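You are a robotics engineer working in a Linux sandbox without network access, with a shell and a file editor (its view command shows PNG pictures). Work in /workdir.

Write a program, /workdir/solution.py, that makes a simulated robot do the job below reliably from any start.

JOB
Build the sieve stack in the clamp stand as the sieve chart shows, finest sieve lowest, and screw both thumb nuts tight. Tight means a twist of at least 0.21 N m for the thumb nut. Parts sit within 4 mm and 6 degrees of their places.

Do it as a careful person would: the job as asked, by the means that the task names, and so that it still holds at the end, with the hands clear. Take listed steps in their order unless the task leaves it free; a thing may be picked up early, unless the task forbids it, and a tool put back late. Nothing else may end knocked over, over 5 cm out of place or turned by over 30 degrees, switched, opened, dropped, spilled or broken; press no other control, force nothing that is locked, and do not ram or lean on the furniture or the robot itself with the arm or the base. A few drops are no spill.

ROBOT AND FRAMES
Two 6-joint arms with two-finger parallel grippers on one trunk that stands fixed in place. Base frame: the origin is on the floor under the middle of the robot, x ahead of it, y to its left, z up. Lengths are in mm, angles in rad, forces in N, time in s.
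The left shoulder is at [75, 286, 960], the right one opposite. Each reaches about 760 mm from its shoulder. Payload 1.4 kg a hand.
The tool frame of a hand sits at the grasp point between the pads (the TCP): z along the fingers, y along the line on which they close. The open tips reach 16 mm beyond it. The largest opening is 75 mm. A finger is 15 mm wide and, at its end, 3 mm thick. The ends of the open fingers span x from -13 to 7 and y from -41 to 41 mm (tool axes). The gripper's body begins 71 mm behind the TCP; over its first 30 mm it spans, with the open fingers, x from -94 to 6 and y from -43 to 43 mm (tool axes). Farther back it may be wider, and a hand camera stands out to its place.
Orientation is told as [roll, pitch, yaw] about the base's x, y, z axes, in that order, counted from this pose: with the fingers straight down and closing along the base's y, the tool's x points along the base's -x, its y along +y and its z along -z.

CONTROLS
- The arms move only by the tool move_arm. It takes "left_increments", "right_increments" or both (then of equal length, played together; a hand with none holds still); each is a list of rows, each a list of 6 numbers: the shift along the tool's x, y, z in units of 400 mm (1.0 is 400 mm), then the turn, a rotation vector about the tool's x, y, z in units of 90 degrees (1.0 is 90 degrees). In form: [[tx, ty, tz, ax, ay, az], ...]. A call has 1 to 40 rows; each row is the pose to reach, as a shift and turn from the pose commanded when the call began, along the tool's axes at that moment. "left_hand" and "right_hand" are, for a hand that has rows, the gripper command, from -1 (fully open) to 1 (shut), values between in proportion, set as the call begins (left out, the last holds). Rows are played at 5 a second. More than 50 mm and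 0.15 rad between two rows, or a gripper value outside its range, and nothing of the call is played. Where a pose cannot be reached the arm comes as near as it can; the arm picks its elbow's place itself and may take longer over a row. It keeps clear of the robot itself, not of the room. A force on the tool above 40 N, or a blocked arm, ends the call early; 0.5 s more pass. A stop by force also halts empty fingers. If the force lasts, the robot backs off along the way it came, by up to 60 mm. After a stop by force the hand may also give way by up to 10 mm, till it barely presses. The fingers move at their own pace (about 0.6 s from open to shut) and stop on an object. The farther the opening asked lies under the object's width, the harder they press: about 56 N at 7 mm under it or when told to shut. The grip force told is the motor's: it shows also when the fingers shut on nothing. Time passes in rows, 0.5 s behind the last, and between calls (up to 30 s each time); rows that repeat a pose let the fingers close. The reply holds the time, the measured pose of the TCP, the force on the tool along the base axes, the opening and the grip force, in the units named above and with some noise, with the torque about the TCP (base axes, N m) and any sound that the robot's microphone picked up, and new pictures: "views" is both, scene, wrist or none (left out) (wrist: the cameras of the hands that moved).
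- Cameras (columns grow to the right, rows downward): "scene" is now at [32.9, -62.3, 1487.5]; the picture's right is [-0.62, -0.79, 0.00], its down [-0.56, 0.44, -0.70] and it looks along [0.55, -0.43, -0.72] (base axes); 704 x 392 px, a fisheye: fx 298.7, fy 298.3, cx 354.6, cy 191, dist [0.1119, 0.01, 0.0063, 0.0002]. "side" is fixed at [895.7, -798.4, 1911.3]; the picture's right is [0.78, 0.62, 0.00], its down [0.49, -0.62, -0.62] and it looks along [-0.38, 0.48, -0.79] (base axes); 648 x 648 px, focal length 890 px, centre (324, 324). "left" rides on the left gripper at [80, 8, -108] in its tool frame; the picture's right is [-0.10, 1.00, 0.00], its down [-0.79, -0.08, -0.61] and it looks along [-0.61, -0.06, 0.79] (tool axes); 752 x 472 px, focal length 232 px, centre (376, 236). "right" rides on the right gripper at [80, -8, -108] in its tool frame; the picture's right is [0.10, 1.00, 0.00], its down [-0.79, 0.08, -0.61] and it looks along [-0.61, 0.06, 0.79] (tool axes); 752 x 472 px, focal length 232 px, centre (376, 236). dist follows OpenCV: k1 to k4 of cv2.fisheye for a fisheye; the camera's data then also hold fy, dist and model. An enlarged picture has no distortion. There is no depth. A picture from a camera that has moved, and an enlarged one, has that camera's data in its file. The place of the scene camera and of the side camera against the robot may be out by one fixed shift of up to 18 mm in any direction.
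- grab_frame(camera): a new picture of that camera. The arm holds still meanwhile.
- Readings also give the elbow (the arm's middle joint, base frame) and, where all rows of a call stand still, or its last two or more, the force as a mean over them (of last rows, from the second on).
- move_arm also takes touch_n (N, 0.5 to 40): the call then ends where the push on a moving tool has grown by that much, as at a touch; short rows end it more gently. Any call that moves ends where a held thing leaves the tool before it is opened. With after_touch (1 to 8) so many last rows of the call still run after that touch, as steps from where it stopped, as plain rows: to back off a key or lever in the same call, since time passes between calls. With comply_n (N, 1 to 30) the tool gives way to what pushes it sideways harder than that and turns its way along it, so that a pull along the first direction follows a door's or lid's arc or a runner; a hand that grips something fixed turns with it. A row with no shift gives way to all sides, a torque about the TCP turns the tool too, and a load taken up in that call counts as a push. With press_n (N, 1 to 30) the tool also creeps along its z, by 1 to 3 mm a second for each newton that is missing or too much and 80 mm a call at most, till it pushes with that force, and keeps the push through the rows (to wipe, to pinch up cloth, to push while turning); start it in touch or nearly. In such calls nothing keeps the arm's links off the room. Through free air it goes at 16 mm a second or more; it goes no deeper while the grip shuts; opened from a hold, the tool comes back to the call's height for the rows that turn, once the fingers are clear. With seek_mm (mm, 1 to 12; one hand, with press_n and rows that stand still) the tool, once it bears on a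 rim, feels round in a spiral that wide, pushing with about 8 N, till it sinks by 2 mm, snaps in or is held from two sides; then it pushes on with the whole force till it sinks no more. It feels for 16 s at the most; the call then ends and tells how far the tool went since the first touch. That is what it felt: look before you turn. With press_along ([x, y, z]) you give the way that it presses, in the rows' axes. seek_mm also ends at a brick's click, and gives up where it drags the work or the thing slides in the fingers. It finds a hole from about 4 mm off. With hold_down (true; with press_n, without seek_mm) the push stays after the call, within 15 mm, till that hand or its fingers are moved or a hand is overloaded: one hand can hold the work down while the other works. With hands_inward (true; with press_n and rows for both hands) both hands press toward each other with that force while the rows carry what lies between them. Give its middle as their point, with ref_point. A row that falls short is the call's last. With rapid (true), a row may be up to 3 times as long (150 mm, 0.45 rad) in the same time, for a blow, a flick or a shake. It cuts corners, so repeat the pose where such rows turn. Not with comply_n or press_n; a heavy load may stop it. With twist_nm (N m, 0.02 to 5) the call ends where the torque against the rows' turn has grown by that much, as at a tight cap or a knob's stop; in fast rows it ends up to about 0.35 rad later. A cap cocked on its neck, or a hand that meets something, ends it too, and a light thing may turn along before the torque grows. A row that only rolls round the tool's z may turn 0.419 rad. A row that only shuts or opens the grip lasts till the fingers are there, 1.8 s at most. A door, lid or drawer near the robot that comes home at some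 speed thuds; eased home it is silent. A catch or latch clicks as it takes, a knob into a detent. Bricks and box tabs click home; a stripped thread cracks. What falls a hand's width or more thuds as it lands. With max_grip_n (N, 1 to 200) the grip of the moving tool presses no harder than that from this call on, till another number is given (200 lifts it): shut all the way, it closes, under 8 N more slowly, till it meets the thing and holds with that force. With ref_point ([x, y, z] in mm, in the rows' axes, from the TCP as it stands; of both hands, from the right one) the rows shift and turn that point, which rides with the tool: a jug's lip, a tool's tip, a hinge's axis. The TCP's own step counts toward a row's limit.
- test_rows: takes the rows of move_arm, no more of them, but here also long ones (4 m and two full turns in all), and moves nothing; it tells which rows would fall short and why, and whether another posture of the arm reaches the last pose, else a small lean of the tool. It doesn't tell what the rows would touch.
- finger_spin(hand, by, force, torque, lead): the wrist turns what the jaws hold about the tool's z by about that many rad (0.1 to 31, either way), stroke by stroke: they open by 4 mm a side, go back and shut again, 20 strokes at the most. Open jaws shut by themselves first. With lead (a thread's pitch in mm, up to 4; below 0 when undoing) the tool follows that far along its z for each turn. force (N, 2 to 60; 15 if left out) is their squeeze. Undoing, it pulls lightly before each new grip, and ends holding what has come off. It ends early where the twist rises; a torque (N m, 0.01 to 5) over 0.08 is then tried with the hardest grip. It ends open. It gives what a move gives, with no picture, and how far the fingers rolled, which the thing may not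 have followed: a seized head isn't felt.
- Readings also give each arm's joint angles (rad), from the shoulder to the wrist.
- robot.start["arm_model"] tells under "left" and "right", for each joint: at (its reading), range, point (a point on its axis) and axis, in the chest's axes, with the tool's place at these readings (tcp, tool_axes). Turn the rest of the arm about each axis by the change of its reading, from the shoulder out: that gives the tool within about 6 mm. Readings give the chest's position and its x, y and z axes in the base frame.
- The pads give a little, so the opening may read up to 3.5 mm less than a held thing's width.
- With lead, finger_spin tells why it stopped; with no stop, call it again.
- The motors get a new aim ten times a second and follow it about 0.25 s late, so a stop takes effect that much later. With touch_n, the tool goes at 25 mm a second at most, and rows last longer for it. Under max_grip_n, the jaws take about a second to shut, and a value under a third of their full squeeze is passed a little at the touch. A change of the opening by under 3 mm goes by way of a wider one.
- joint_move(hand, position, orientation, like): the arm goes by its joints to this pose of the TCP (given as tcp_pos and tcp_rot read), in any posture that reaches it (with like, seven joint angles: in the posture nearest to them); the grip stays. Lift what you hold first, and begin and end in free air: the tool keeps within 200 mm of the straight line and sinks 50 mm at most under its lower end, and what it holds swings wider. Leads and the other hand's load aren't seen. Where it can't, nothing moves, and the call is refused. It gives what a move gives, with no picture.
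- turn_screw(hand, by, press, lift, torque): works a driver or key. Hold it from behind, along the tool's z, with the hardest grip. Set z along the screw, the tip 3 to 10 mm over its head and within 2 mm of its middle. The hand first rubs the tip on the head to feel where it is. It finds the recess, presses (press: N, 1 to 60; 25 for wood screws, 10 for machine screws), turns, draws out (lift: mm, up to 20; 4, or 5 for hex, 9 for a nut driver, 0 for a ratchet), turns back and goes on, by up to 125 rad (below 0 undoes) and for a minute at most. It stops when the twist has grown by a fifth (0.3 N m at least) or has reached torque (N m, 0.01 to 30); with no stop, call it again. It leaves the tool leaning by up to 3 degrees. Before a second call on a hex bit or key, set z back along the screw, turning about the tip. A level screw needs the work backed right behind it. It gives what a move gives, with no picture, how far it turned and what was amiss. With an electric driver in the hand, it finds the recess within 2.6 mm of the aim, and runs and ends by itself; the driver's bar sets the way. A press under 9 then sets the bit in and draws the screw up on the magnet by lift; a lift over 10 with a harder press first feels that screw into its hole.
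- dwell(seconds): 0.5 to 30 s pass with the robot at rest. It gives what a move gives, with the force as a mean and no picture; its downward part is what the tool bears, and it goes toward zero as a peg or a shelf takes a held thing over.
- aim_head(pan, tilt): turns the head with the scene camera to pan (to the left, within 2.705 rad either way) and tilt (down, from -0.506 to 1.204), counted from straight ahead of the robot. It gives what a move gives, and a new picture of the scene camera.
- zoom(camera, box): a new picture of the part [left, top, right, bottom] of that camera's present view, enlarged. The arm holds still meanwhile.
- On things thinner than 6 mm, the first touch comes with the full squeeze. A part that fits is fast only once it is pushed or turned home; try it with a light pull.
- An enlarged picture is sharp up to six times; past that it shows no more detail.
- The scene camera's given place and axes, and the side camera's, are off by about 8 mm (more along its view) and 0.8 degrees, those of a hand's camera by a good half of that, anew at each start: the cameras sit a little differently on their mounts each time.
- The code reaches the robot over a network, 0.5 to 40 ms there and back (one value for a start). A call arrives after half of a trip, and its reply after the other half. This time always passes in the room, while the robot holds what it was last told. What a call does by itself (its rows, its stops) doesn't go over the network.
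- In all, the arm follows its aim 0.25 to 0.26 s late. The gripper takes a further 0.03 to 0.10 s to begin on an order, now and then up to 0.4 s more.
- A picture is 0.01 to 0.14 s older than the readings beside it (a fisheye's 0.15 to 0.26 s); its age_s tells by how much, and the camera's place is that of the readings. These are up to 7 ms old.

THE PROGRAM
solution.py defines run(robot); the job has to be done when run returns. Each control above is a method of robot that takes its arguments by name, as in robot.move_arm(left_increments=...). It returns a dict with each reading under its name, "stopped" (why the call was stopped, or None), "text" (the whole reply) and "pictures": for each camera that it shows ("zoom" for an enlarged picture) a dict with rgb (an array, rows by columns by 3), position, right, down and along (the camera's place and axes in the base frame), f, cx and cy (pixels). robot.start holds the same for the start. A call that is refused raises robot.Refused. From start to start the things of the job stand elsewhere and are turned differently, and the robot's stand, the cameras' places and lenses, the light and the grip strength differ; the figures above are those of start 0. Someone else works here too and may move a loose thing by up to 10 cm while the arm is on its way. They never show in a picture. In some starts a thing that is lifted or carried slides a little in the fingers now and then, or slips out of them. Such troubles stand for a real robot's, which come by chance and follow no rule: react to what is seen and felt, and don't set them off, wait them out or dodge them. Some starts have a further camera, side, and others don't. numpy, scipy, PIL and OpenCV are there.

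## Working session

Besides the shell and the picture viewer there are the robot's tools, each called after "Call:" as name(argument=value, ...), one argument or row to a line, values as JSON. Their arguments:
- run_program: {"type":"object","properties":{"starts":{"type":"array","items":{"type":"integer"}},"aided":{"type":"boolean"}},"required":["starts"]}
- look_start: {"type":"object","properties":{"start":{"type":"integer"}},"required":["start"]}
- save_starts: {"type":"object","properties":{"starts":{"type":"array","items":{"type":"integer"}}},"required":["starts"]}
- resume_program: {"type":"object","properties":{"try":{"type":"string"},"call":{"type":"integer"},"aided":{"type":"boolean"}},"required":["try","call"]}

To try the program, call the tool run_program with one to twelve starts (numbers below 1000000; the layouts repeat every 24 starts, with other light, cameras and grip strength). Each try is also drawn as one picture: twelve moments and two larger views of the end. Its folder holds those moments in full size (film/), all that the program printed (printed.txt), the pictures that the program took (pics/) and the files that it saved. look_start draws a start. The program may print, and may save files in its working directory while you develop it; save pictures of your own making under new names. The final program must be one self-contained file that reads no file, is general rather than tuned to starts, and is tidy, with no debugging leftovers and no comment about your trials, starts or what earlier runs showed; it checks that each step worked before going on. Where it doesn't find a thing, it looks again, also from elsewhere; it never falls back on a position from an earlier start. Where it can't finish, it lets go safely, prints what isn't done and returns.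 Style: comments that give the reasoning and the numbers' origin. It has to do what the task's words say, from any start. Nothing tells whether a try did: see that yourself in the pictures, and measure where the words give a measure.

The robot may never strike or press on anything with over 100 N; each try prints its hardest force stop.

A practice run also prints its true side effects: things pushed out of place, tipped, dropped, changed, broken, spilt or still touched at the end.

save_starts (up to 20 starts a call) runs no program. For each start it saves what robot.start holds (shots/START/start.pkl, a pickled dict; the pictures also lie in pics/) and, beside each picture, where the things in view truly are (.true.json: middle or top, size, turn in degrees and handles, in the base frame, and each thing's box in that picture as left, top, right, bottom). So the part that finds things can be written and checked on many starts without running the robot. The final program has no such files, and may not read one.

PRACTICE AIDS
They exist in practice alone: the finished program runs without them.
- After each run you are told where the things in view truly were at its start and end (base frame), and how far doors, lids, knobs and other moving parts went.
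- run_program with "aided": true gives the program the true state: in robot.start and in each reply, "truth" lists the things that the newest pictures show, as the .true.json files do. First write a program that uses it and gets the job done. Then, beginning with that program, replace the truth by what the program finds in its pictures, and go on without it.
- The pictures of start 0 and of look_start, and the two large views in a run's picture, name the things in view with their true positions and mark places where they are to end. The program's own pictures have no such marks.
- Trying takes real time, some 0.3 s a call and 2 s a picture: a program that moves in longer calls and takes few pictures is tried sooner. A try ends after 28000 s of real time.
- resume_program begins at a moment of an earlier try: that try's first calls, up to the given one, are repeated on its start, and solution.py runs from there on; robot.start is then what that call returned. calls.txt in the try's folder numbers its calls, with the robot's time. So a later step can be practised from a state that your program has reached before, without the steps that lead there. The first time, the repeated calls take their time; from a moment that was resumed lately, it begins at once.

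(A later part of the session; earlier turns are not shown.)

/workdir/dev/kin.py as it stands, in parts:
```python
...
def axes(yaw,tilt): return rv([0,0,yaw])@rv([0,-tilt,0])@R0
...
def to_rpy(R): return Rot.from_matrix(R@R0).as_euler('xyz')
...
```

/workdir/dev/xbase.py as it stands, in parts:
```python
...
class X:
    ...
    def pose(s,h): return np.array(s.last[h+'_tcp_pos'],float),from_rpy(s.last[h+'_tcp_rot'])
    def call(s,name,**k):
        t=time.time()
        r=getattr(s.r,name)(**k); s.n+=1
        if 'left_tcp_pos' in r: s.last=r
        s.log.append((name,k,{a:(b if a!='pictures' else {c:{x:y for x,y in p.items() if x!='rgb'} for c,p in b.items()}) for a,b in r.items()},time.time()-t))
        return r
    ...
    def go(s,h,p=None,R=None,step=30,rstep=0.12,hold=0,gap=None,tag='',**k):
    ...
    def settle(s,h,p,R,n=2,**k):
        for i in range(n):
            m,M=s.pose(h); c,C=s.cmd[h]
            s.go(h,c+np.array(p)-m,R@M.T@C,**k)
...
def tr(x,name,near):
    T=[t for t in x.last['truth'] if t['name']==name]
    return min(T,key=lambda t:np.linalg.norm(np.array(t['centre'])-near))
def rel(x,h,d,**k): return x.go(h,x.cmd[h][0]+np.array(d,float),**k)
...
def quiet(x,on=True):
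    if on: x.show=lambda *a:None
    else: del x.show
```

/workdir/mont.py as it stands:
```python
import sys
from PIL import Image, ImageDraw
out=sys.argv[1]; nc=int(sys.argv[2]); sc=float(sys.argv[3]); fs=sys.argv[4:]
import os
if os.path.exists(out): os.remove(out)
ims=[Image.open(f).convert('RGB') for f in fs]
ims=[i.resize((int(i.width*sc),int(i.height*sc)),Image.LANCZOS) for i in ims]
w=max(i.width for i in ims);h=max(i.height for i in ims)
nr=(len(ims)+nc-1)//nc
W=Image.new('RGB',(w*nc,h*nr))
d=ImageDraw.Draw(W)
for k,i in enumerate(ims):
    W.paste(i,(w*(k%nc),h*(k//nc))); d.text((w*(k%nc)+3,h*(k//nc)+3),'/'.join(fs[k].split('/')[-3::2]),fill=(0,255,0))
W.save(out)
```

Call:
run_program(
  starts=[0],
  aided=true,
)

```text
start 0: the program ran to its end; ended at 79 s after 39 calls; force stops 0; side effects: sieve nut1 is still touched; picture: runs/009_start0/film.png
truly, at the start (base frame, mm): sieve pan middle [571.0, 13.0, 790.0], turned -97.0 degrees; test sieve middle [424.0, 1.0, 790.0], turned -14.0 degrees; test sieve middle [468.0, -374.0, 790.0], turned -65.0 degrees; test sieve middle [527.0, 103.0, 790.0], turned -38.0 degrees; test sieve middle [457.0, -93.0, 790.0], turned -123.0 degrees; test sieve middle [560.0, -290.0, 790.0], turned -87.0 degrees; test sieve middle [417.0, 94.0, 790.0], turned -76.0 degrees; sieve lid middle [449.0, -494.0, 786.0], turned 25.0 degrees; clamp bar middle [396.0, -223.0, 781.0], turned -85.0 degrees; spacer sleeve middle [403.0, -387.0, 783.0], turned -10.0 degrees; spacer sleeve middle [494.0, -4.0, 783.0], turned -66.0 degrees; thumb nut middle [491.0, -290.0, 782.0], turned -104.0 degrees; thumb nut middle [598.0, -370.0, 782.0], turned -17.0 degrees; clamp stand middle [565.0, -140.0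, 898.0], turned -90.0 degrees
truly, at the end (base frame, mm): sieve pan middle [571.0, 13.0, 790.0], turned -97.0 degrees; test sieve middle [432.0, 12.0, 790.0], turned -7.0 degrees; test sieve middle [468.0, -374.0, 790.0], turned -65.0 degrees; test sieve middle [527.0, 103.0, 790.0], turned -38.0 degrees; test sieve middle [457.0, -93.0, 790.0], turned -123.0 degrees; test sieve middle [560.0, -290.0, 790.0], turned -87.0 degrees; test sieve middle [417.0, 94.0, 790.0], turned -76.0 degrees; sieve lid middle [449.0, -494.0, 786.0], turned 25.0 degrees; clamp bar middle [396.0, -223.0, 781.0], turned -85.0 degrees; spacer sleeve middle [403.0, -387.0, 783.0], turned -10.0 degrees; spacer sleeve middle [494.0, -4.0, 783.0], turned -66.0 degrees; thumb nut middle [491.0, -290.0, 782.0], turned -104.0 degrees; thumb nut middle [567.0, -198.0, 1022.0], turned -33.0 degrees; clamp stand middle [566.0, -140.0, 898.0], turned -90.0 degrees; sieve chart middle [695.0, -256.0, 803.0], turned -89.0 degrees; low spot switch middle [830.0, -199.0, 840.0], turned to 18.0 degrees (shut -18.0, open 18.0)
truly, parts that move: low spot switch turns from -18 (shut) to 18 (open) degrees: 18 at the start, 18 to 18 on the way, 18 at the end; high spot switch turns from -18 (shut) to 18 (open) degrees: 18 at the start, 18 to 18 on the way, 18 at the end; light bar switch turns from -18 (shut) to 18 (open) degrees: 18 at the start, 18 to 18 on the way, 18 at the end
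7] T [-0.05, -0.02, 0.03] g 36.7 0.0  
    >>  [487.0, 71.0, 929.0] yaw -38.0 tilt 3 [912.0, 946.0]
13  t40.0 p [419.5   2.1 861.6] e [-4.5  1.1 -1.4] er [ 0.21  0.67 -0.7 ] F [-2.6, 2.0, 0.2] T [0.01, -0.03, -0.04] g 36.7 0.1  
    >>  [426.0, 17.0, 839.0] yaw -7.0 tilt 5 [821.0, 858.0]
14  t43.5 p [425.7  -1.9 815. ] e [ 1.7 -2.9 20. ] er [-0.65 -0.69 -0.36] F [0.8, -0.5, -0.7] T [-0.05, -0.03, -0.02] g 36.7 0.1 stopped in row 15 (left hand): the force on the tool changed by as much as was asked; the commanded pose now lies on the row's line, as far along as the tool got 
    >>  [433.0, 13.0, 792.0] yaw -7.0 tilt 4 [775.0, 809.0]
15  t45.7 p [424.4   0.1 814.4] e [-1.3  2.  -0.6] er [0.59 0.59 0.12] F [-1.6, 1.7, 0.1] T [0.03, -0.03, -0.04] g 11.6 0.1  
    >>  [432.0, 12.0, 790.0] yaw -7.0 tilt 0 [775.0, 805.0]
21  t59.4 p [ 596.1 -370.7  790.9] e [-0.02 -0.03  7.8 ] er [0.1  0.18 0.11] F [-2.0, 0.6, -0.7] T [0.0, 0.01, 0.0] g 49.9 0.1 stopped in row 9 (right hand): the force on the tool changed by as much as was asked; the commanded pose now lies on the row's line, as far along as the tool got 
22  t60.5 p [ 596.1 -371.2  791.8] e [ 0.  -0.5 -2.1] er [-0.03 -0.14 -0.08] F [2.8, -0.4, -0.7] T [0.0, -0.02, 0.0] g 49.9 0.0  
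23 nut t62.4 p [ 596.2 -371.5  791.9] e [ 0.1 -0.8 -2. ] er [-0.03 -0.14 -0.08] F [0.0, -1.1, 0.4] T [0.02, -0.03, -0.02] g 26.4 56.5  
    >>  [598.0, -369.0, 783.0] yaw -17.0 tilt 0 [775.0, 790.0]
    >>  [566.0, -199.0, 1029.0] yaw -32.0 tilt 2 [1021.0, 1037.0]
34  t74.4 p [ 565.6 -199.9 1036.6] e [-3.2 -0.3 -2.9] er [-0.12  0.7  -0.03] F [1.5, 1.5, 3.5] T [-0.03, 0.1, -0.04] g 26.4 55.8  
    >>  [567.0, -198.0, 1028.0] yaw -32.0 tilt 2 [1020.0, 1036.0]
35  t75.5 p [ 566.2 -198.9 1034.3] e [-2.6  0.7 -2.2] er [-0.08  0.47 -0.03] F [-0.4, 0.3, 0.9] T [0.01, 0.01, -0.02] g 26.4 56.1  
    >>  [567.0, -198.0, 1026.0] yaw -32.0 tilt 2 [1018.0, 1034.0]
36  t76.6 p [ 564.9 -198.9 1030.3] e [-3.9  0.7 -3.2] er [ 0.28  0.77 -0.2 ] F [0.1, -0.8, 3.4] T [0.03, 0.17, 0.02] g 26.4 56.3  
    >>  [566.0, -198.0, 1021.0] yaw -33.0 tilt 0 [1014.0, 1029.0]
37  t77.7 p [ 565.  -198.4 1029.7] e [-3.8  1.2 -0.8] er [ 0.3   0.42 -0.24] F [-0.9, -0.1, 7.0] T [-0.01, 0.3, 0.04] g 26.4 56.1  
    >>  [566.0, -198.0, 1021.0] yaw -33.0 tilt 0 [1014.0, 1029.0]
38  t78.9 p [ 565.8 -198.8 1029.3] e [-3.   0.8  1.8] er [ 0.37 -0.03 -0.24] F [-1.5, -0.5, 7.8] T [0.03, 0.32, 0.01] g 26.4 56.0  
    >>  [567.0, -198.0, 1022.0] yaw -33.0 tilt 0 [1014.0, 1029.0]
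```

```bash
cd /workdir; head -8 runs/009_start0/printed.txt | cut -c1-170; cd runs/009_start0/pics; python3 /workdir/mont.py /tmp/m1.png 4 0.62 $(ls *zoom.png)
```

```text
    >>  [440.0, 6.0, 790.0] yaw 4.0 tilt 0 [775.0, 805.0]
6 inside t14.0 p [432.   -6.5 810.5] e [ 8.8 -4.4 10.4] er [-1.03 -2.42  0.41] F [-0.3, 1.5, 9.0] T [-0.08, 0.17, -0.03] g 33.3 0.0  
    >>  [442.0, 7.0, 790.0] yaw -3.0 tilt 1 [775.0, 806.0]
7  t15.5 p [423.5  -0.6 878.4] e [ 0.3  1.5 -1.7] er [ 0.39 -0.04 -0.06] F [-0.1, 0.2, -1.6] T [-0.02, -0.03, -0.03] g 33.8 0.0  
    >>  [431.0, 13.0, 856.0] yaw -4.0 tilt 4 [838.0, 873.0]
    >>  [430.0, 13.0, 857.0] yaw -6.0 tilt 5 [839.0, 875.0]
12  t37.9 p [483.4  61.6 952.5] e [3.4 1.6 2.5] er [-0.4  -1.04  2.4 ] F [-2.9, 1.8, -0.7] T [-0.05, -0.02, 0.03] g 36.7 0.0  
    >>  [487.0, 71.0, 929.0] yaw -38.0 tilt 3 [912.0, 946.0]
```

View /tmp/m1.png

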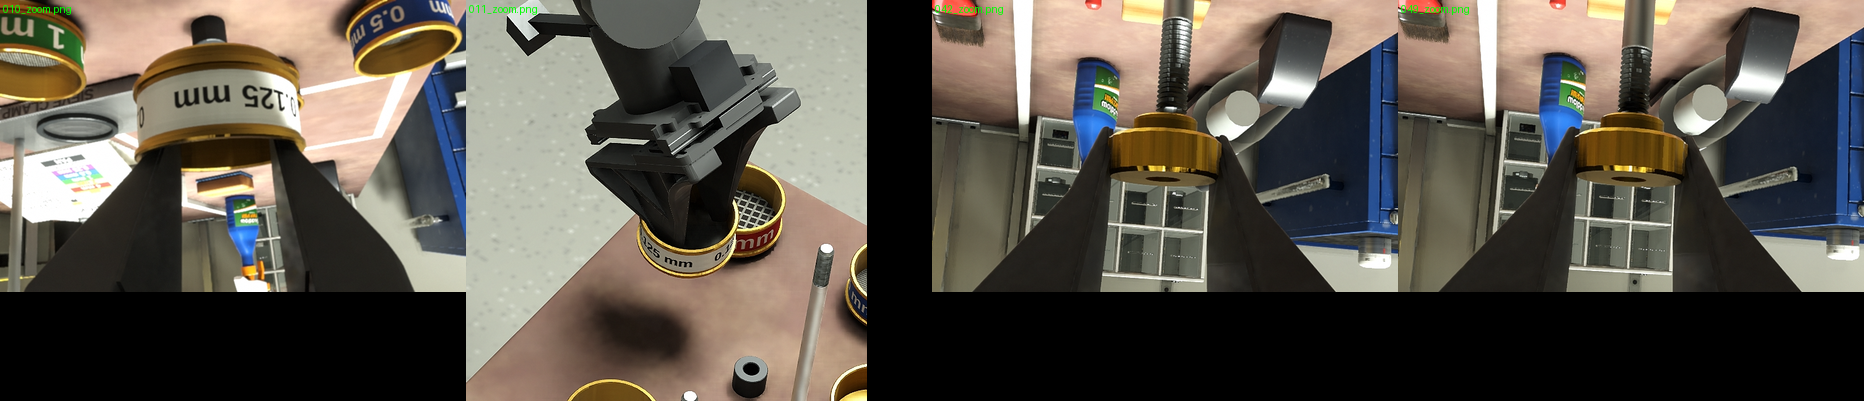

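```bash
cd /workdir
cat > dev/e5.py <<'E'
def main(x):
    h='right'; Z=np.array([0,0,1.])
    x.call('grab_frame',camera='side')
    def st(): 
        t=tr(x,'clamp stand',[0,0,0]); n=tr(x,'thumb nut',x.pose(h)[0]); print('   stand',t['centre'],t['yaw'],t['tilt'],'nut',n['centre'],n['yaw'],n['tilt'],n['foot_top_z'],'T',x.last[h+'_wrist_torque'],x.last[h+'_finger_gap'],x.last['stopped'])
    quiet(x)
    rel(x,h,[-1,0,3]); x.go(h,gap=45,hold=3); st()
    P=np.array([563,-199,1024.])
    x.go(h,P,axes(55*D,80*D),hold=3)
    for i in range(9):
        x.settle(h,P,axes(55*D,80*D),2,hold=2); x.go(h,gap=0,max_grip_n=15); st()
        x.go(h,None,axes(-50*D,80*D)@axes(55*D,80*D).T@x.cmd[h][1],hold=2); st()
        x.go(h,gap=45); x.go(h,None,axes(55*D,80*D),hold=3)
        P[2]=tr(x,'thumb nut',P)['centre'][2]+4
    st()
    x.go(h,[480,-280,1040],axes(20*D,60*D),max_grip_n=200)
    def cyc(P,R,g0,g1,tag,**k):
        x.go(h,P+70*Z,R,gap=g0,hold=3); x.settle(h,P+35*Z,R,1,hold=2); x.settle(h,P+22*Z,R,1,hold=2); x.settle(h,P+10*Z,R,1,hold=2);x.settle(h,P,R,1,hold=2)
        def s(t):
            n=tr(x,'test sieve',x.pose(h)[0]); p,M=x.pose(h); print(tag,t,(n['centre']-p)@M,'tilt',n['tilt'],'yaw',n['yaw']-round(to_rpy(M)[2]/D),x.last[h+'_finger_gap'],x.last[h+'_grasp_force'],x.last['stopped'])
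        s('before'); c=x.cmd[h]
        x.go(h,gap=g1,hold=5,**k); s('grip'); rel(x,h,[0,0,60],hold=3); s('up'); x.call('dwell',seconds=30); s('30s')
        rel(x,h,[-80,60,60]); rel(x,h,[80,-60,-60],hold=3); s('moved')
        x.settle(h,P+20*Z,R,1,hold=2);x.settle(h,P+1*Z,R,1,hold=2); x.go(h,gap=g0,hold=3,max_grip_n=200); rel(x,h,[0,0,60])
    for tag,tilt,f,l,z,g0,g1,k in (('in40',40,-1,0,799,15,42,{}),('in40soft',40,-1,0,799,15,60,dict(max_grip_n=10)),('in48soft',48,0,0,799,15,60,dict(max_grip_n=15)),('in25',25,-3,0,799,15,60,dict(max_grip_n=15)),('wall',45,0,-27,802,22,0,{}),('wall2',45,0,-27,806,22,0,{})):
        c=np.array(tr(x,'test sieve',[468,-374,790])['centre'])
        cyc(np.array([c[0]+f-1,c[1]+l-1.5,z]),axes(0,tilt*D),g0,g1,tag,**k)
E
cat dev/kin.py dev/xbase.py dev/e5.py > solution.py
```

```text
(no output)
```

Call:
resume_program(
  try="009_start0",
  call=38,
  aided=true,
)

```text
start 0: the program ran to its end; ended at 524 s after 143 calls; force stops 0; side effects: none; picture: runs/010_start0/film.png
truly, at the start (base frame, mm): sieve pan middle [571.0, 13.0, 790.0], turned -97.0 degrees; test sieve middle [424.0, 1.0, 790.0], turned -14.0 degrees; test sieve middle [468.0, -374.0, 790.0], turned -65.0 degrees; test sieve middle [527.0, 103.0, 790.0], turned -38.0 degrees; test sieve middle [457.0, -93.0, 790.0], turned -123.0 degrees; test sieve middle [560.0, -290.0, 790.0], turned -87.0 degrees; test sieve middle [417.0, 94.0, 790.0], turned -76.0 degrees; sieve lid middle [449.0, -494.0, 786.0], turned 25.0 degrees; clamp bar middle [396.0, -223.0, 781.0], turned -85.0 degrees; spacer sleeve middle [403.0, -387.0, 783.0], turned -10.0 degrees; spacer sleeve middle [494.0, -4.0, 783.0], turned -66.0 degrees; thumb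 nut middle [491.0, -290.0, 782.0], turned -104.0 degrees; thumb nut middle [598.0, -370.0, 782.0], turned -17.0 degrees; clamp stand middle [565.0, -140.0, 898.0], turned -90.0 degrees
truly, at the end (base frame, mm): sieve pan middle [571.0, 13.0, 790.0], turned -97.0 degrees; test sieve middle [432.0, 12.0, 790.0], turned -7.0 degrees; test sieve middle [467.0, -376.0, 790.0], turned -77.0 degrees; test sieve middle [527.0, 103.0, 790.0], turned -38.0 degrees; test sieve middle [457.0, -93.0, 790.0], turned -123.0 degrees; test sieve middle [561.0, -292.0, 790.0], turned -88.0 degrees; test sieve middle [417.0, 94.0, 790.0], turned -76.0 degrees; sieve lid middle [449.0, -494.0, 786.0], turned 25.0 degrees; clamp bar middle [396.0, -223.0, 781.0], turned -85.0 degrees; spacer sleeve middle [403.0, -387.0, 783.0], turned -10.0 degrees; spacer sleeve middle [494.0, -4.0, 783.0], turned -66.0 degrees; thumb nut middle [489.0, -296.0, 782.0], turned -107.0 degrees; thumb nut middle [527.0, -258.0, 1019.0], turned -131.0 degrees; clamp stand middle [498.0, -209.0, 898.0], turned -59.0 degrees; sieve chart middle [695.0, -256.0, 803.0], turned -89.0 degrees; soil probe middle [760.0, -400.0, 785.0], turned 0.0 degrees
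truly, parts that move: low spot switch turns from -18 (shut) to 18 (open) degrees: 18 at the start, 18 to 18 on the way, 18 at the end; high spot switch turns from -18 (shut) to 18 (open) degrees: 18 at the start, 18 to 18 on the way, 18 at the end; light bar switch turns from -18 (shut) to 18 (open) degrees: 18 at the start, 18 to 18 on the way, 18 at the end
[0.14, 0.24, 0.11] 23.6 None
   stand [547.0, -161.0, 899.0] -99.0 1 nut [540.0, -219.0, 1019.0] -82.0 1 [1012.0, 1027.0] T [-0.04, -0.04, -0.06] 23.3 None
   stand [544.0, -147.0, 905.0] -102.0 7 nut [535.0, -189.0, 1032.0] 171.0 7 [1022.0, 1041.0] T [0.09, 0.05, 0.21] 23.4 None
   stand [543.0, -164.0, 899.0] -100.0 1 nut [535.0, -221.0, 1019.0] 151.0 1 [1011.0, 1027.0] T [-0.1, 0.05, -0.06] 0.1 None
   stand [541.0, -163.0, 898.0] -100.0 0 nut [531.0, -221.0, 1018.0] 145.0 0 [1011.0, 1026.0] T [0.02, 0.01, 0.04] 0.1 None
   stand [555.0, -184.0, 903.0] -88.0 14 nut [588.0, -240.0, 1019.0] 167.0 14 [1008.0, 1031.0] T [0.02, -0.02, -0.06] 45.1 None
in40 before [2.16 1.79 8.36] tilt 0 yaw -65.0 15.1 0.1 None
in40 grip [7.23 1.4  7.5 ] tilt 0 yaw -63.0 35.2 0.0 None
in40 up [8.72 1.57 7.28] tilt 1 yaw -63.0 34.9 0.0 None
in40 30s [9.17 0.86 8.21] tilt 1 yaw -64.0 36.3 0.0 None
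in40 moved [8.89 1.43 7.58] tilt 0 yaw -64.0 36.5 0.1 None
in40soft before [4.32 2.12 9.03] tilt 0 yaw -64.0 14.8 0.1 None
in40soft grip [7.73 0.46 8.38] tilt 1 yaw -62.0 36.1 0.2 None
in40soft up [8.7  0.64 9.14] tilt 1 yaw -63.0 36.4 0.0 None
in40soft 30s [9.05 0.74 9.63] tilt 3 yaw -63.0 37.8 0.1 None
in40soft moved [ 8.77  2.28 10.14] tilt 2 yaw -63.0 37.8 0.0 None
in48soft before [4.78 0.82 6.96] tilt 0 yaw -63.0 15.2 0.1 None
in48soft grip [ 9.7  -0.63  5.88] tilt 2 yaw -63.0 35.9 0.2 None
in48soft up [11.16 -0.54  6.08] tilt 1 yaw -63.0 35.9 0.1 None
in48soft 30s [10.32  0.47  7.79] tilt 5 yaw -63.0 36.8 0.1 None
in48soft moved [10.89  1.04  7.51] tilt 3 yaw -63.0 36.9 0.1 None
in25 before [-0.7   2.82  9.68] tilt 0 yaw -63.0 15.4 0.0 None
in25 grip [1.9  1.71 9.72] tilt 2 yaw -65.0 36.7 0.1 None
in25 up [ 3.47  1.09 10.84] tilt 1 yaw -65.0 36.7 0.2 None
in25 30s [ 3.52  0.89 11.04] tilt 2 yaw -65.0 37.4 0.1 None
in25 moved [ 3.61  1.24 11.32] tilt 2 yaw -64.0 37.8 0.1 None
wall before [ 7.8  29.5   8.04] tilt 0 yaw -65.0 21.8 0.0 None
wall grip [ 6.74 27.42  9.16] tilt 0 yaw -71.0 4.2 55.8 None
wall up [ 8.38 25.66  9.69] tilt 0 yaw -71.0 4.1 55.4 None
wall 30s [ 7.25 25.98 10.37] tilt 2 yaw -71.0 4.1 56.0 None
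wall moved [ 7.63 26.96 10.21] tilt 1 yaw -72.0 3.9 56.0 None
wall2 before [10.27 28.88 11.74] tilt 0 yaw -72.0 22.0 0.0 None
wall2 grip [ 8.87 26.9  13.27] tilt 0 yaw -77.0 3.1 56.5 None
wall2 up [ 9.85 26.12 13.84] tilt 0 yaw -77.0 3.1 56.2 None
wall2 30s [ 9.19 26.44 14.2 ] tilt 1 yaw -77.0 3.1 55.9 None
wall2 moved [ 9.67 27.28 13.31] tilt 1 yaw -78.0 3.1 56.1 None
```

```bash
cd /workdir; ls; ls dev runs; cat dev/kin.py dev/xbase.py
```

```text
dev
mont.py
pics
runs
shots
solution.py
start0
dev:
e1.py
e2.py
e3.py
e4.py
e5.py
kin.py
notes.py
pnp.py
util.py
xbase.py

runs:
002_start1
004_start0
005_start0
006_start0
007_start0
008_start0
009_start0
010_start0
import numpy as np
from scipy.spatial.transform import Rotation as Rot
np.set_printoptions(precision=2,suppress=True,linewidth=170)
D=np.pi/180
R0=np.diag([-1.,1,-1])
def rv(v): return Rot.from_rotvec(v).as_matrix()
def tov(R): return Rot.from_matrix(R).as_rotvec()
def axes(yaw,tilt): return rv([0,0,yaw])@rv([0,-tilt,0])@R0
def from_rpy(r): return Rot.from_euler('xyz',r).as_matrix()@R0
def to_rpy(R): return Rot.from_matrix(R@R0).as_euler('xyz')
BASE={'left':np.array([60.,300,960]),'right':np.array([60.,-300,960])}
L1,L2,BEND=264.,np.hypot(245,60),np.arctan2(60,245)
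def ik(h,p,R):
    W=p-166.4*R[:,2]-44*R[:,0]-BASE[h]
    a1=np.arctan2(W[1],W[0]); e=np.array([np.cos(a1),np.sin(a1),0]); n=np.array([-e[1],e[0],0])
    s=R[:,2]@n; a5=np.arcsin(np.clip(s,-1,1)); u=R[:,2]-s*n; u/=np.linalg.norm(u)+1e-12
    J=W-73.95*u; r=J@e-20; z=J[2]; d=np.hypot(r,z)
    c=np.clip((d*d-L1*L1-L2*L2)/(2*L1*L2),-1,1); b=np.arccos(c)
    a2=np.arctan2(r,z)-np.arctan2(L2*np.sin(b),L1+L2*np.cos(b)); a3=b+BEND
    a4=(np.arctan2(u@e,u[2])-a2-a3+np.pi)%(2*np.pi)-np.pi
    x0=np.cross(n,u); a6=np.arctan2(np.cross(x0,R[:,0])@R[:,2],x0@R[:,0])
    return np.array([a1,a2,a3,a4,a5,a6]),L1+L2-d
def ok(h,p,R):
    q,sl=ik(h,p,R)
    if abs(q[3])>1.5 or abs(q[4])>1.45 or abs(q[5])>2.0 or q[2]>3 or q[1]<-1.5 or q[1]>2: return None
    return sl
def fk(h,q):
    e=np.array([np.cos(q[0]),np.sin(q[0]),0]); n=np.array([-e[1],e[0],0]); Z=np.array([0,0,1.])
    d=lambda a:np.sin(a)*e+np.cos(a)*Z
    u=d(q[1]+q[2]+q[3]); W=BASE[h]+20*e+L1*d(q[1])+L2*d(q[1]+q[2]-BEND)+73.95*u
    z=np.cos(q[4])*u+np.sin(q[4])*n; x=rv(z*q[5])@np.cross(n,u)
    return W+166.4*z+44*x,np.c_[x,np.cross(z,x),z]
import pickle, time
def proj(p,X):
    d=np.array(X,float)-p['position']
    x,y,z=d@p['right'],d@p['down'],d@p['along']
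    if p.get('model')=='fisheye':
        rr=np.hypot(x,y); th=np.arctan2(rr,z); k=p['dist']
        td=th*(1+k[0]*th**2+k[1]*th**4+k[2]*th**6+k[3]*th**8)
        return p['cx']+p['f']*td*x/rr,p['cy']+p['fy']*td*y/rr
    return p['cx']+p['f']*x/z,p['cy']+p['f']*y/z
class X:
    def __init__(s,robot):
        s.r=robot; s.last=robot.start; s.log=[]; s.n=0
        s.cmd={h:s.pose(h) for h in BASE}
        s.truth=robot.start.get('truth')
    def pose(s,h): return np.array(s.last[h+'_tcp_pos'],float),from_rpy(s.last[h+'_tcp_rot'])
    def call(s,name,**k):
        t=time.time()
        r=getattr(s.r,name)(**k); s.n+=1
        if 'left_tcp_pos' in r: s.last=r
        s.log.append((name,k,{a:(b if a!='pictures' else {c:{x:y for x,y in p.items() if x!='rgb'} for c,p in b.items()}) for a,b in r.items()},time.time()-t))
        return r
    def save(s): pickle.dump(s.log,open('log.pkl','wb'))
    def show(s,h,tag=''):
        p,R=s.pose(h); c,C=s.cmd[h]; r=s.last
        print(s.n,tag,f"t{r['t']}",'p',p,'e',p-c,'er',tov(R@C.T)/D,'F',r[h+'_force'],'T',r[h+'_wrist_torque'],'g',r[h+'_finger_gap'],r[h+'_grasp_force'],r['stopped'] or '',r.get('sound',''))
    def go(s,h,p=None,R=None,step=30,rstep=0.12,hold=0,gap=None,tag='',**k):
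        c,C=s.cmd[h]
        p=c if p is None else np.array(p,float); R=C if R is None else R
        d=C.T@(p-c); w=tov(C.T@R)
        n=int(max(1,np.ceil(np.linalg.norm(d)/step),np.ceil(np.linalg.norm(w)/rstep)))
        rows=[list(np.r_[d/400,w/(np.pi/2)]*min(i,n)/n) for i in range(1,n+1+hold)]
        k[h+'_increments']=rows
        if gap is not None: k[h+'_hand']=1-2*gap/75
        r=s.call('move_arm',**k); s.cmd[h]=(p,R); s.show(h,tag)
        if r['stopped'] or 'press_n' in k or 'comply_n' in k: s.cmd[h]=s.pose(h)
        return r
    def settle(s,h,p,R,n=2,**k):
        for i in range(n):
            m,M=s.pose(h); c,C=s.cmd[h]
            s.go(h,c+np.array(p)-m,R@M.T@C,**k)
    def zoomhand(s,h,u,v,w):
        return s.call('zoom',camera=h,box=[int(u-w/2),int(v-w/2),int(u+w/2),int(v+w/2)])
    def zoomat(s,cam,pic,P,w):
        u,v=proj(pic,P); return s.zoomhand(cam,u,v,w)
def run(robot):
    x=X(robot)
    try: main(x)
    finally: x.save()
def tr(x,name,near):
    T=[t for t in x.last['truth'] if t['name']==name]
    return min(T,key=lambda t:np.linalg.norm(np.array(t['centre'])-near))
def rel(x,h,d,**k): return x.go(h,x.cmd[h][0]+np.array(d,float),**k)
def tp(x,h,name,tag=''):
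    t=tr(x,name,x.pose(h)[0]); print('    >>',tag,t['centre'],'yaw',t['yaw'],'tilt',t['tilt'],t['foot_top_z']); return np.array(t['centre'])
def tservo(x,h,name,goal,dzs):
    for dz in dzs:
        c=np.array(tr(x,name,x.pose(h)[0])['centre']); rel(x,h,(np.array(goal)+[0,0,dz]-c)*[.8,.8,1],hold=2,step=10)
    tp(x,h,name)
def quiet(x,on=True):
    if on: x.show=lambda *a:None
    else: del x.show
```

```bash
cd /workdir; cat dev/e5.py; cut -c1-260 runs/010_start0/printed.txt | head -60
```

```text
def main(x):
    h='right'; Z=np.array([0,0,1.])
    x.call('grab_frame',camera='side')
    def st(): 
        t=tr(x,'clamp stand',[0,0,0]); n=tr(x,'thumb nut',x.pose(h)[0]); print('   stand',t['centre'],t['yaw'],t['tilt'],'nut',n['centre'],n['yaw'],n['tilt'],n['foot_top_z'],'T',x.last[h+'_wrist_torque'],x.last[h+'_finger_gap'],x.last['stopped'])
    quiet(x)
    rel(x,h,[-1,0,3]); x.go(h,gap=45,hold=3); st()
    P=np.array([563,-199,1024.])
    x.go(h,P,axes(55*D,80*D),hold=3)
    for i in range(9):
        x.settle(h,P,axes(55*D,80*D),2,hold=2); x.go(h,gap=0,max_grip_n=15); st()
        x.go(h,None,axes(-50*D,80*D)@axes(55*D,80*D).T@x.cmd[h][1],hold=2); st()
        x.go(h,gap=45); x.go(h,None,axes(55*D,80*D),hold=3)
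        P[2]=tr(x,'thumb nut',P)['centre'][2]+4
    st()
    x.go(h,[480,-280,1040],axes(20*D,60*D),max_grip_n=200)
    def cyc(P,R,g0,g1,tag,**k):
        x.go(h,P+70*Z,R,gap=g0,hold=3); x.settle(h,P+35*Z,R,1,hold=2); x.settle(h,P+22*Z,R,1,hold=2); x.settle(h,P+10*Z,R,1,hold=2);x.settle(h,P,R,1,hold=2)
        def s(t):
            n=tr(x,'test sieve',x.pose(h)[0]); p,M=x.pose(h); print(tag,t,(n['centre']-p)@M,'tilt',n['tilt'],'yaw',n['yaw']-round(to_rpy(M)[2]/D),x.last[h+'_finger_gap'],x.last[h+'_grasp_force'],x.last['stopped'])
        s('before'); c=x.cmd[h]
        x.go(h,gap=g1,hold=5,**k); s('grip'); rel(x,h,[0,0,60],hold=3); s('up'); x.call('dwell',seconds=30); s('30s')
        rel(x,h,[-80,60,60]); rel(x,h,[80,-60,-60],hold=3); s('moved')
        x.settle(h,P+20*Z,R,1,hold=2);x.settle(h,P+1*Z,R,1,hold=2); x.go(h,gap=g0,hold=3,max_grip_n=200); rel(x,h,[0,0,60])
    for tag,tilt,f,l,z,g0,g1,k in (('in40',40,-1,0,799,15,42,{}),('in40soft',40,-1,0,799,15,60,dict(max_grip_n=10)),('in48soft',48,0,0,799,15,60,dict(max_grip_n=15)),('in25',25,-3,0,799,15,60,dict(max_grip_n=15)),('wall',45,0,-27,802,22,0,{}),('wall2',45,0,-27,806,22,0,{})):
        c=np.array(tr(x,'test sieve',[468,-374,790])['centre'])
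        cyc(np.array([c[0]+f-1,c[1]+l-1.5,z]),axes(0,tilt*D),g0,g1,tag,**k)
   stand [566.0, -140.0, 898.0] -90.0 0 nut [566.0, -198.0, 1021.0] -34.0 0 [1014.0, 1029.0] T [-0.01, 0.0, -0.02] 45.1 None
   stand [565.0, -140.0, 898.0] -90.0 0 nut [565.0, -198.0, 1022.0] -34.0 0 [1014.0, 1029.0] T [0.0, 0.11, 0.01] 27.5 None
   stand [566.0, -144.0, 898.0] -89.0 0 nut [566.0, -202.0, 1021.0] -137.0 0 [1014.0, 1029.0] T [0.03, 0.0, 0.08] 27.5 None
   stand [565.0, -144.0, 898.0] -90.0 1 nut [564.0, -202.0, 1021.0] -136.0 0 [1014.0, 1029.0] T [-0.01, -0.05, -0.01] 27.0 None
   stand [562.0, -147.0, 898.0] -93.0 0 nut [559.0, -204.0, 1022.0] 118.0 0 [1014.0, 1029.0] T [0.03, 0.04, 0.03] 27.0 None
   stand [562.0, -148.0, 898.0] -93.0 0 nut [558.0, -206.0, 1021.0] 118.0 0 [1013.0, 1028.0] T [0.02, -0.04, 0.05] 26.5 None
   stand [559.0, -147.0, 901.0] -96.0 2 nut [553.0, -200.0, 1025.0] 23.0 2 [1017.0, 1033.0] T [-0.02, 0.01, 0.03] 26.0 None
   stand [558.0, -152.0, 898.0] -96.0 0 nut [552.0, -210.0, 1020.0] 22.0 0 [1013.0, 1028.0] T [-0.07, 0.04, 0.01] 25.8 None
   stand [556.0, -147.0, 902.0] -98.0 4 nut [549.0, -197.0, 1027.0] -83.0 4 [1019.0, 1036.0] T [0.01, 0.04, 0.05] 25.8 None
   stand [556.0, -155.0, 898.0] -98.0 0 nut [548.0, -212.0, 1020.0] -94.0 0 [1013.0, 1028.0] T [-0.01, -0.03, -0.03] 25.0 None
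   stand [554.0, -148.0, 902.0] -101.0 4 nut [544.0, -196.0, 1028.0] 162.0 4 [1019.0, 1036.0] T [0.08, 0.09, 0.09] 25.0 None
   stand [553.0, -157.0, 898.0] -100.0 1 nut [544.0, -214.0, 1020.0] 150.0 1 [1012.0, 1028.0] T [-0.04, 0.08, -0.02] 24.4 None
   stand [550.0, -147.0, 903.0] -104.0 5 nut [539.0, -192.0, 1029.0] 52.0 5 [1020.0, 1038.0] T [0.0, 0.16, 0.13] 23.4 None
   stand [550.0, -159.0, 899.0] -102.0 2 nut [543.0, -217.0, 1020.0] 39.0 2 [1012.0, 1029.0] T [-0.03, 0.0, -0.06] 23.9 None
   stand [549.0, -148.0, 904.0] -100.0 6 nut [541.0, -193.0, 1030.0] -64.0 6 [1021.0, 1039.0] T [0.14, 0.24, 0.11] 23.6 None
   stand [547.0, -161.0, 899.0] -99.0 1 nut [540.0, -219.0, 1019.0] -82.0 1 [1012.0, 1027.0] T [-0.04, -0.04, -0.06] 23.3 None
   stand [544.0, -147.0, 905.0] -102.0 7 nut [535.0, -189.0, 1032.0] 171.0 7 [1022.0, 1041.0] T [0.09, 0.05, 0.21] 23.4 None
   stand [543.0, -164.0, 899.0] -100.0 1 nut [535.0, -221.0, 1019.0] 151.0 1 [1011.0, 1027.0] T [-0.1, 0.05, -0.06] 0.1 None
   stand [541.0, -163.0, 898.0] -100.0 0 nut [531.0, -221.0, 1018.0] 145.0 0 [1011.0, 1026.0] T [0.02, 0.01, 0.04] 0.1 None
   stand [555.0, -184.0, 903.0] -88.0 14 nut [588.0, -240.0, 1019.0] 167.0 14 [1008.0, 1031.0] T [0.02, -0.02, -0.06] 45.1 None
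in40 before [2.16 1.79 8.36] tilt 0 yaw -65.0 15.1 0.1 None
in40 grip [7.23 1.4  7.5 ] tilt 0 yaw -63.0 35.2 0.0 None
in40 up [8.72 1.57 7.28] tilt 1 yaw -63.0 34.9 0.0 None
in40 30s [9.17 0.86 8.21] tilt 1 yaw -64.0 36.3 0.0 None
in40 moved [8.89 1.43 7.58] tilt 0 yaw -64.0 36.5 0.1 None
in40soft before [4.32 2.12 9.03] tilt 0 yaw -64.0 14.8 0.1 None
in40soft grip [7.73 0.46 8.38] tilt 1 yaw -62.0 36.1 0.2 None
in40soft up [8.7  0.64 9.14] tilt 1 yaw -63.0 36.4 0.0 None
in40soft 30s [9.05 0.74 9.63] tilt 3 yaw -63.0 37.8 0.1 None
in40soft moved [ 8.77  2.28 10.14] tilt 2 yaw -63.0 37.8 0.0 None
in48soft before [4.78 0.82 6.96] tilt 0 yaw -63.0 15.2 0.1 None
in48soft grip [ 9.7  -0.63  5.88] tilt 2 yaw -63.0 35.9 0.2 None
in48soft up [11.16 -0.54  6.08] tilt 1 yaw -63.0 35.9 0.1 None
in48soft 30s [10.32  0.47  7.79] tilt 5 yaw -63.0 36.8 0.1 None
in48soft moved [10.89  1.04  7.51] tilt 3 yaw -63.0 36.9 0.1 None
in25 before [-0.7   2.82  9.68] tilt 0 yaw -63.0 15.4 0.0 None
in25 grip [1.9  1.71 9.72] tilt 2 yaw -65.0 36.7 0.1 None
in25 up [ 3.47  1.09 10.84] tilt 1 yaw -65.0 36.7 0.2 None
in25 30s [ 3.52  0.89 11.04] tilt 2 yaw -65.0 37.4 0.1 None
in25 moved [ 3.61  1.24 11.32] tilt 2 yaw -64.0 37.8 0.1 None
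wall before [ 7.8  29.5   8.04] tilt 0 yaw -65.0 21.8 0.0 None
wall grip [ 6.74 27.42  9.16] tilt 0 yaw -71.0 4.2 55.8 None
wall up [ 8.38 25.66  9.69] tilt 0 yaw -71.0 4.1 55.4 None
wall 30s [ 7.25 25.98 10.37] tilt 2 yaw -71.0 4.1 56.0 None
wall moved [ 7.63 26.96 10.21] tilt 1 yaw -72.0 3.9 56.0 None
wall2 before [10.27 28.88 11.74] tilt 0 yaw -72.0 22.0 0.0 None
wall2 grip [ 8.87 26.9  13.27] tilt 0 yaw -77.0 3.1 56.5 None
wall2 up [ 9.85 26.12 13.84] tilt 0 yaw -77.0 3.1 56.2 None
wall2 30s [ 9.19 26.44 14.2 ] tilt 1 yaw -77.0 3.1 55.9 None
wall2 moved [ 9.67 27.28 13.31] tilt 1 yaw -78.0 3.1 56.1 None
```

```bash
cd /workdir; ls runs/010_start0 runs/010_start0/film; tail -5 runs/010_start0/printed.txt | cut -c1-400; tail -3 runs/010_start0/calls.txt | cut -c1-300; ls shots/0 shots/0/pics; python3 - <<'E'
import json,glob
for s in range(24):
    T={}
    for f in glob.glob(f'shots/{s}/pics/*side.true.json'):
        d=json.load(open(f))
        if s==0: print(str(d)[:900])
        L=d if isinstance(d,list) else d.get('things')
        st=[t for t in L if t['name']=='clamp stand'][0]
        bar=[t for t in L if 'bar' in t['name']]
        print(s,st['centre'],st['yaw'],[(b['centre'],b['yaw']) for b in bar])
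E
```

```text
runs/010_start0:
calls.txt
film
film.png
log.pkl
pics
printed.txt
solution.py

runs/010_start0/film:
00_0s.png
01_36s.png
02_62s.png
03_79s.png
04_98s.png
05_121s.png
06_155s.png
07_182s.png
08_218s.png
09_312s.png
10_419s.png
11_524s.png
wall2 before [10.27 28.88 11.74] tilt 0 yaw -72.0 22.0 0.0 None
wall2 grip [ 8.87 26.9  13.27] tilt 0 yaw -77.0 3.1 56.5 None
wall2 up [ 9.85 26.12 13.84] tilt 0 yaw -77.0 3.1 56.2 None
wall2 30s [ 9.19 26.44 14.2 ] tilt 1 yaw -77.0 3.1 55.9 None
wall2 moved [ 9.67 27.28 13.31] tilt 1 yaw -78.0 3.1 56.1 None
179 521.8 s move_arm
180 523.3 s move_arm
181 524.3 s move_arm
shots/0:
pics
start.pkl

shots/0/pics:
000_left.json
000_left.png
000_left.true.json
000_right.json
000_right.png
000_right.true.json
000_scene.json
000_scene.png
000_scene.true.json
000_side.json
000_side.png
000_side.true.json
{'time_s': 0.0, 'things': [{'name': 'sieve pan', 'centre': [571.0, 13.0, 790.0], 'size': [58.0, 58.0, 30.0], 'yaw': -97.0, 'tilt': 0, 'foot_top_z': [775.0, 805.0], 'box': [465, 330, 505, 369]}, {'name': 'test sieve', 'centre': [424.0, 1.0, 790.0], 'size': [58.0, 58.0, 30.0], 'yaw': -14.0, 'tilt': 0, 'foot_top_z': [775.0, 805.0], 'box': [385, 290, 422, 327]}, {'name': 'test sieve', 'centre': [468.0, -374.0, 790.0], 'size': [58.0, 58.0, 30.0], 'yaw': -65.0, 'tilt': 0, 'foot_top_z': [775.0, 805.0], 'box': [251, 464, 293, 509]}, {'name': 'test sieve', 'centre': [527.0, 103.0, 790.0], 'size': [58.0, 58.0, 30.0], 'yaw': -38.0, 'tilt': 0, 'foot_top_z': [775.0, 805.0], 'box': [473, 283, 511, 319]}, {'name': 'test sieve', 'centre': [457.0, -93.0, 790.0], 'size': [58.0, 58.0, 30.0], 'yaw': -123.0, 'tilt': 0, 'foot_top_z': [775.0, 805.0], 'box': [366, 336, 405, 375]}, {'name': 'test sieve', 'centre
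0 [565.0, -140.0, 898.0] -90.0 [([396.0, -223.0, 781.0], -85.0)]
1 [515.0, -90.0, 898.0] -90.0 [([362.0, -163.0, 781.0], -90.0)]
2 [565.0, -90.0, 898.0] -90.0 [([418.0, -194.0, 781.0], -97.0)]
3 [465.0, 60.0, 898.0] -90.0 [([310.0, -65.0, 781.0], 93.0)]
4 [515.0, 10.0, 898.0] -90.0 [([372.0, -83.0, 781.0], -92.0)]
5 [465.0, 10.0, 898.0] -90.0 [([315.0, -78.0, 781.0], -90.0)]
6 [565.0, -90.0, 898.0] -90.0 [([411.0, -184.0, 781.0], -81.0)]Traceback (most recent call last):
  File "<stdin>", line 8, in <module>
IndexError: list index out of range
```

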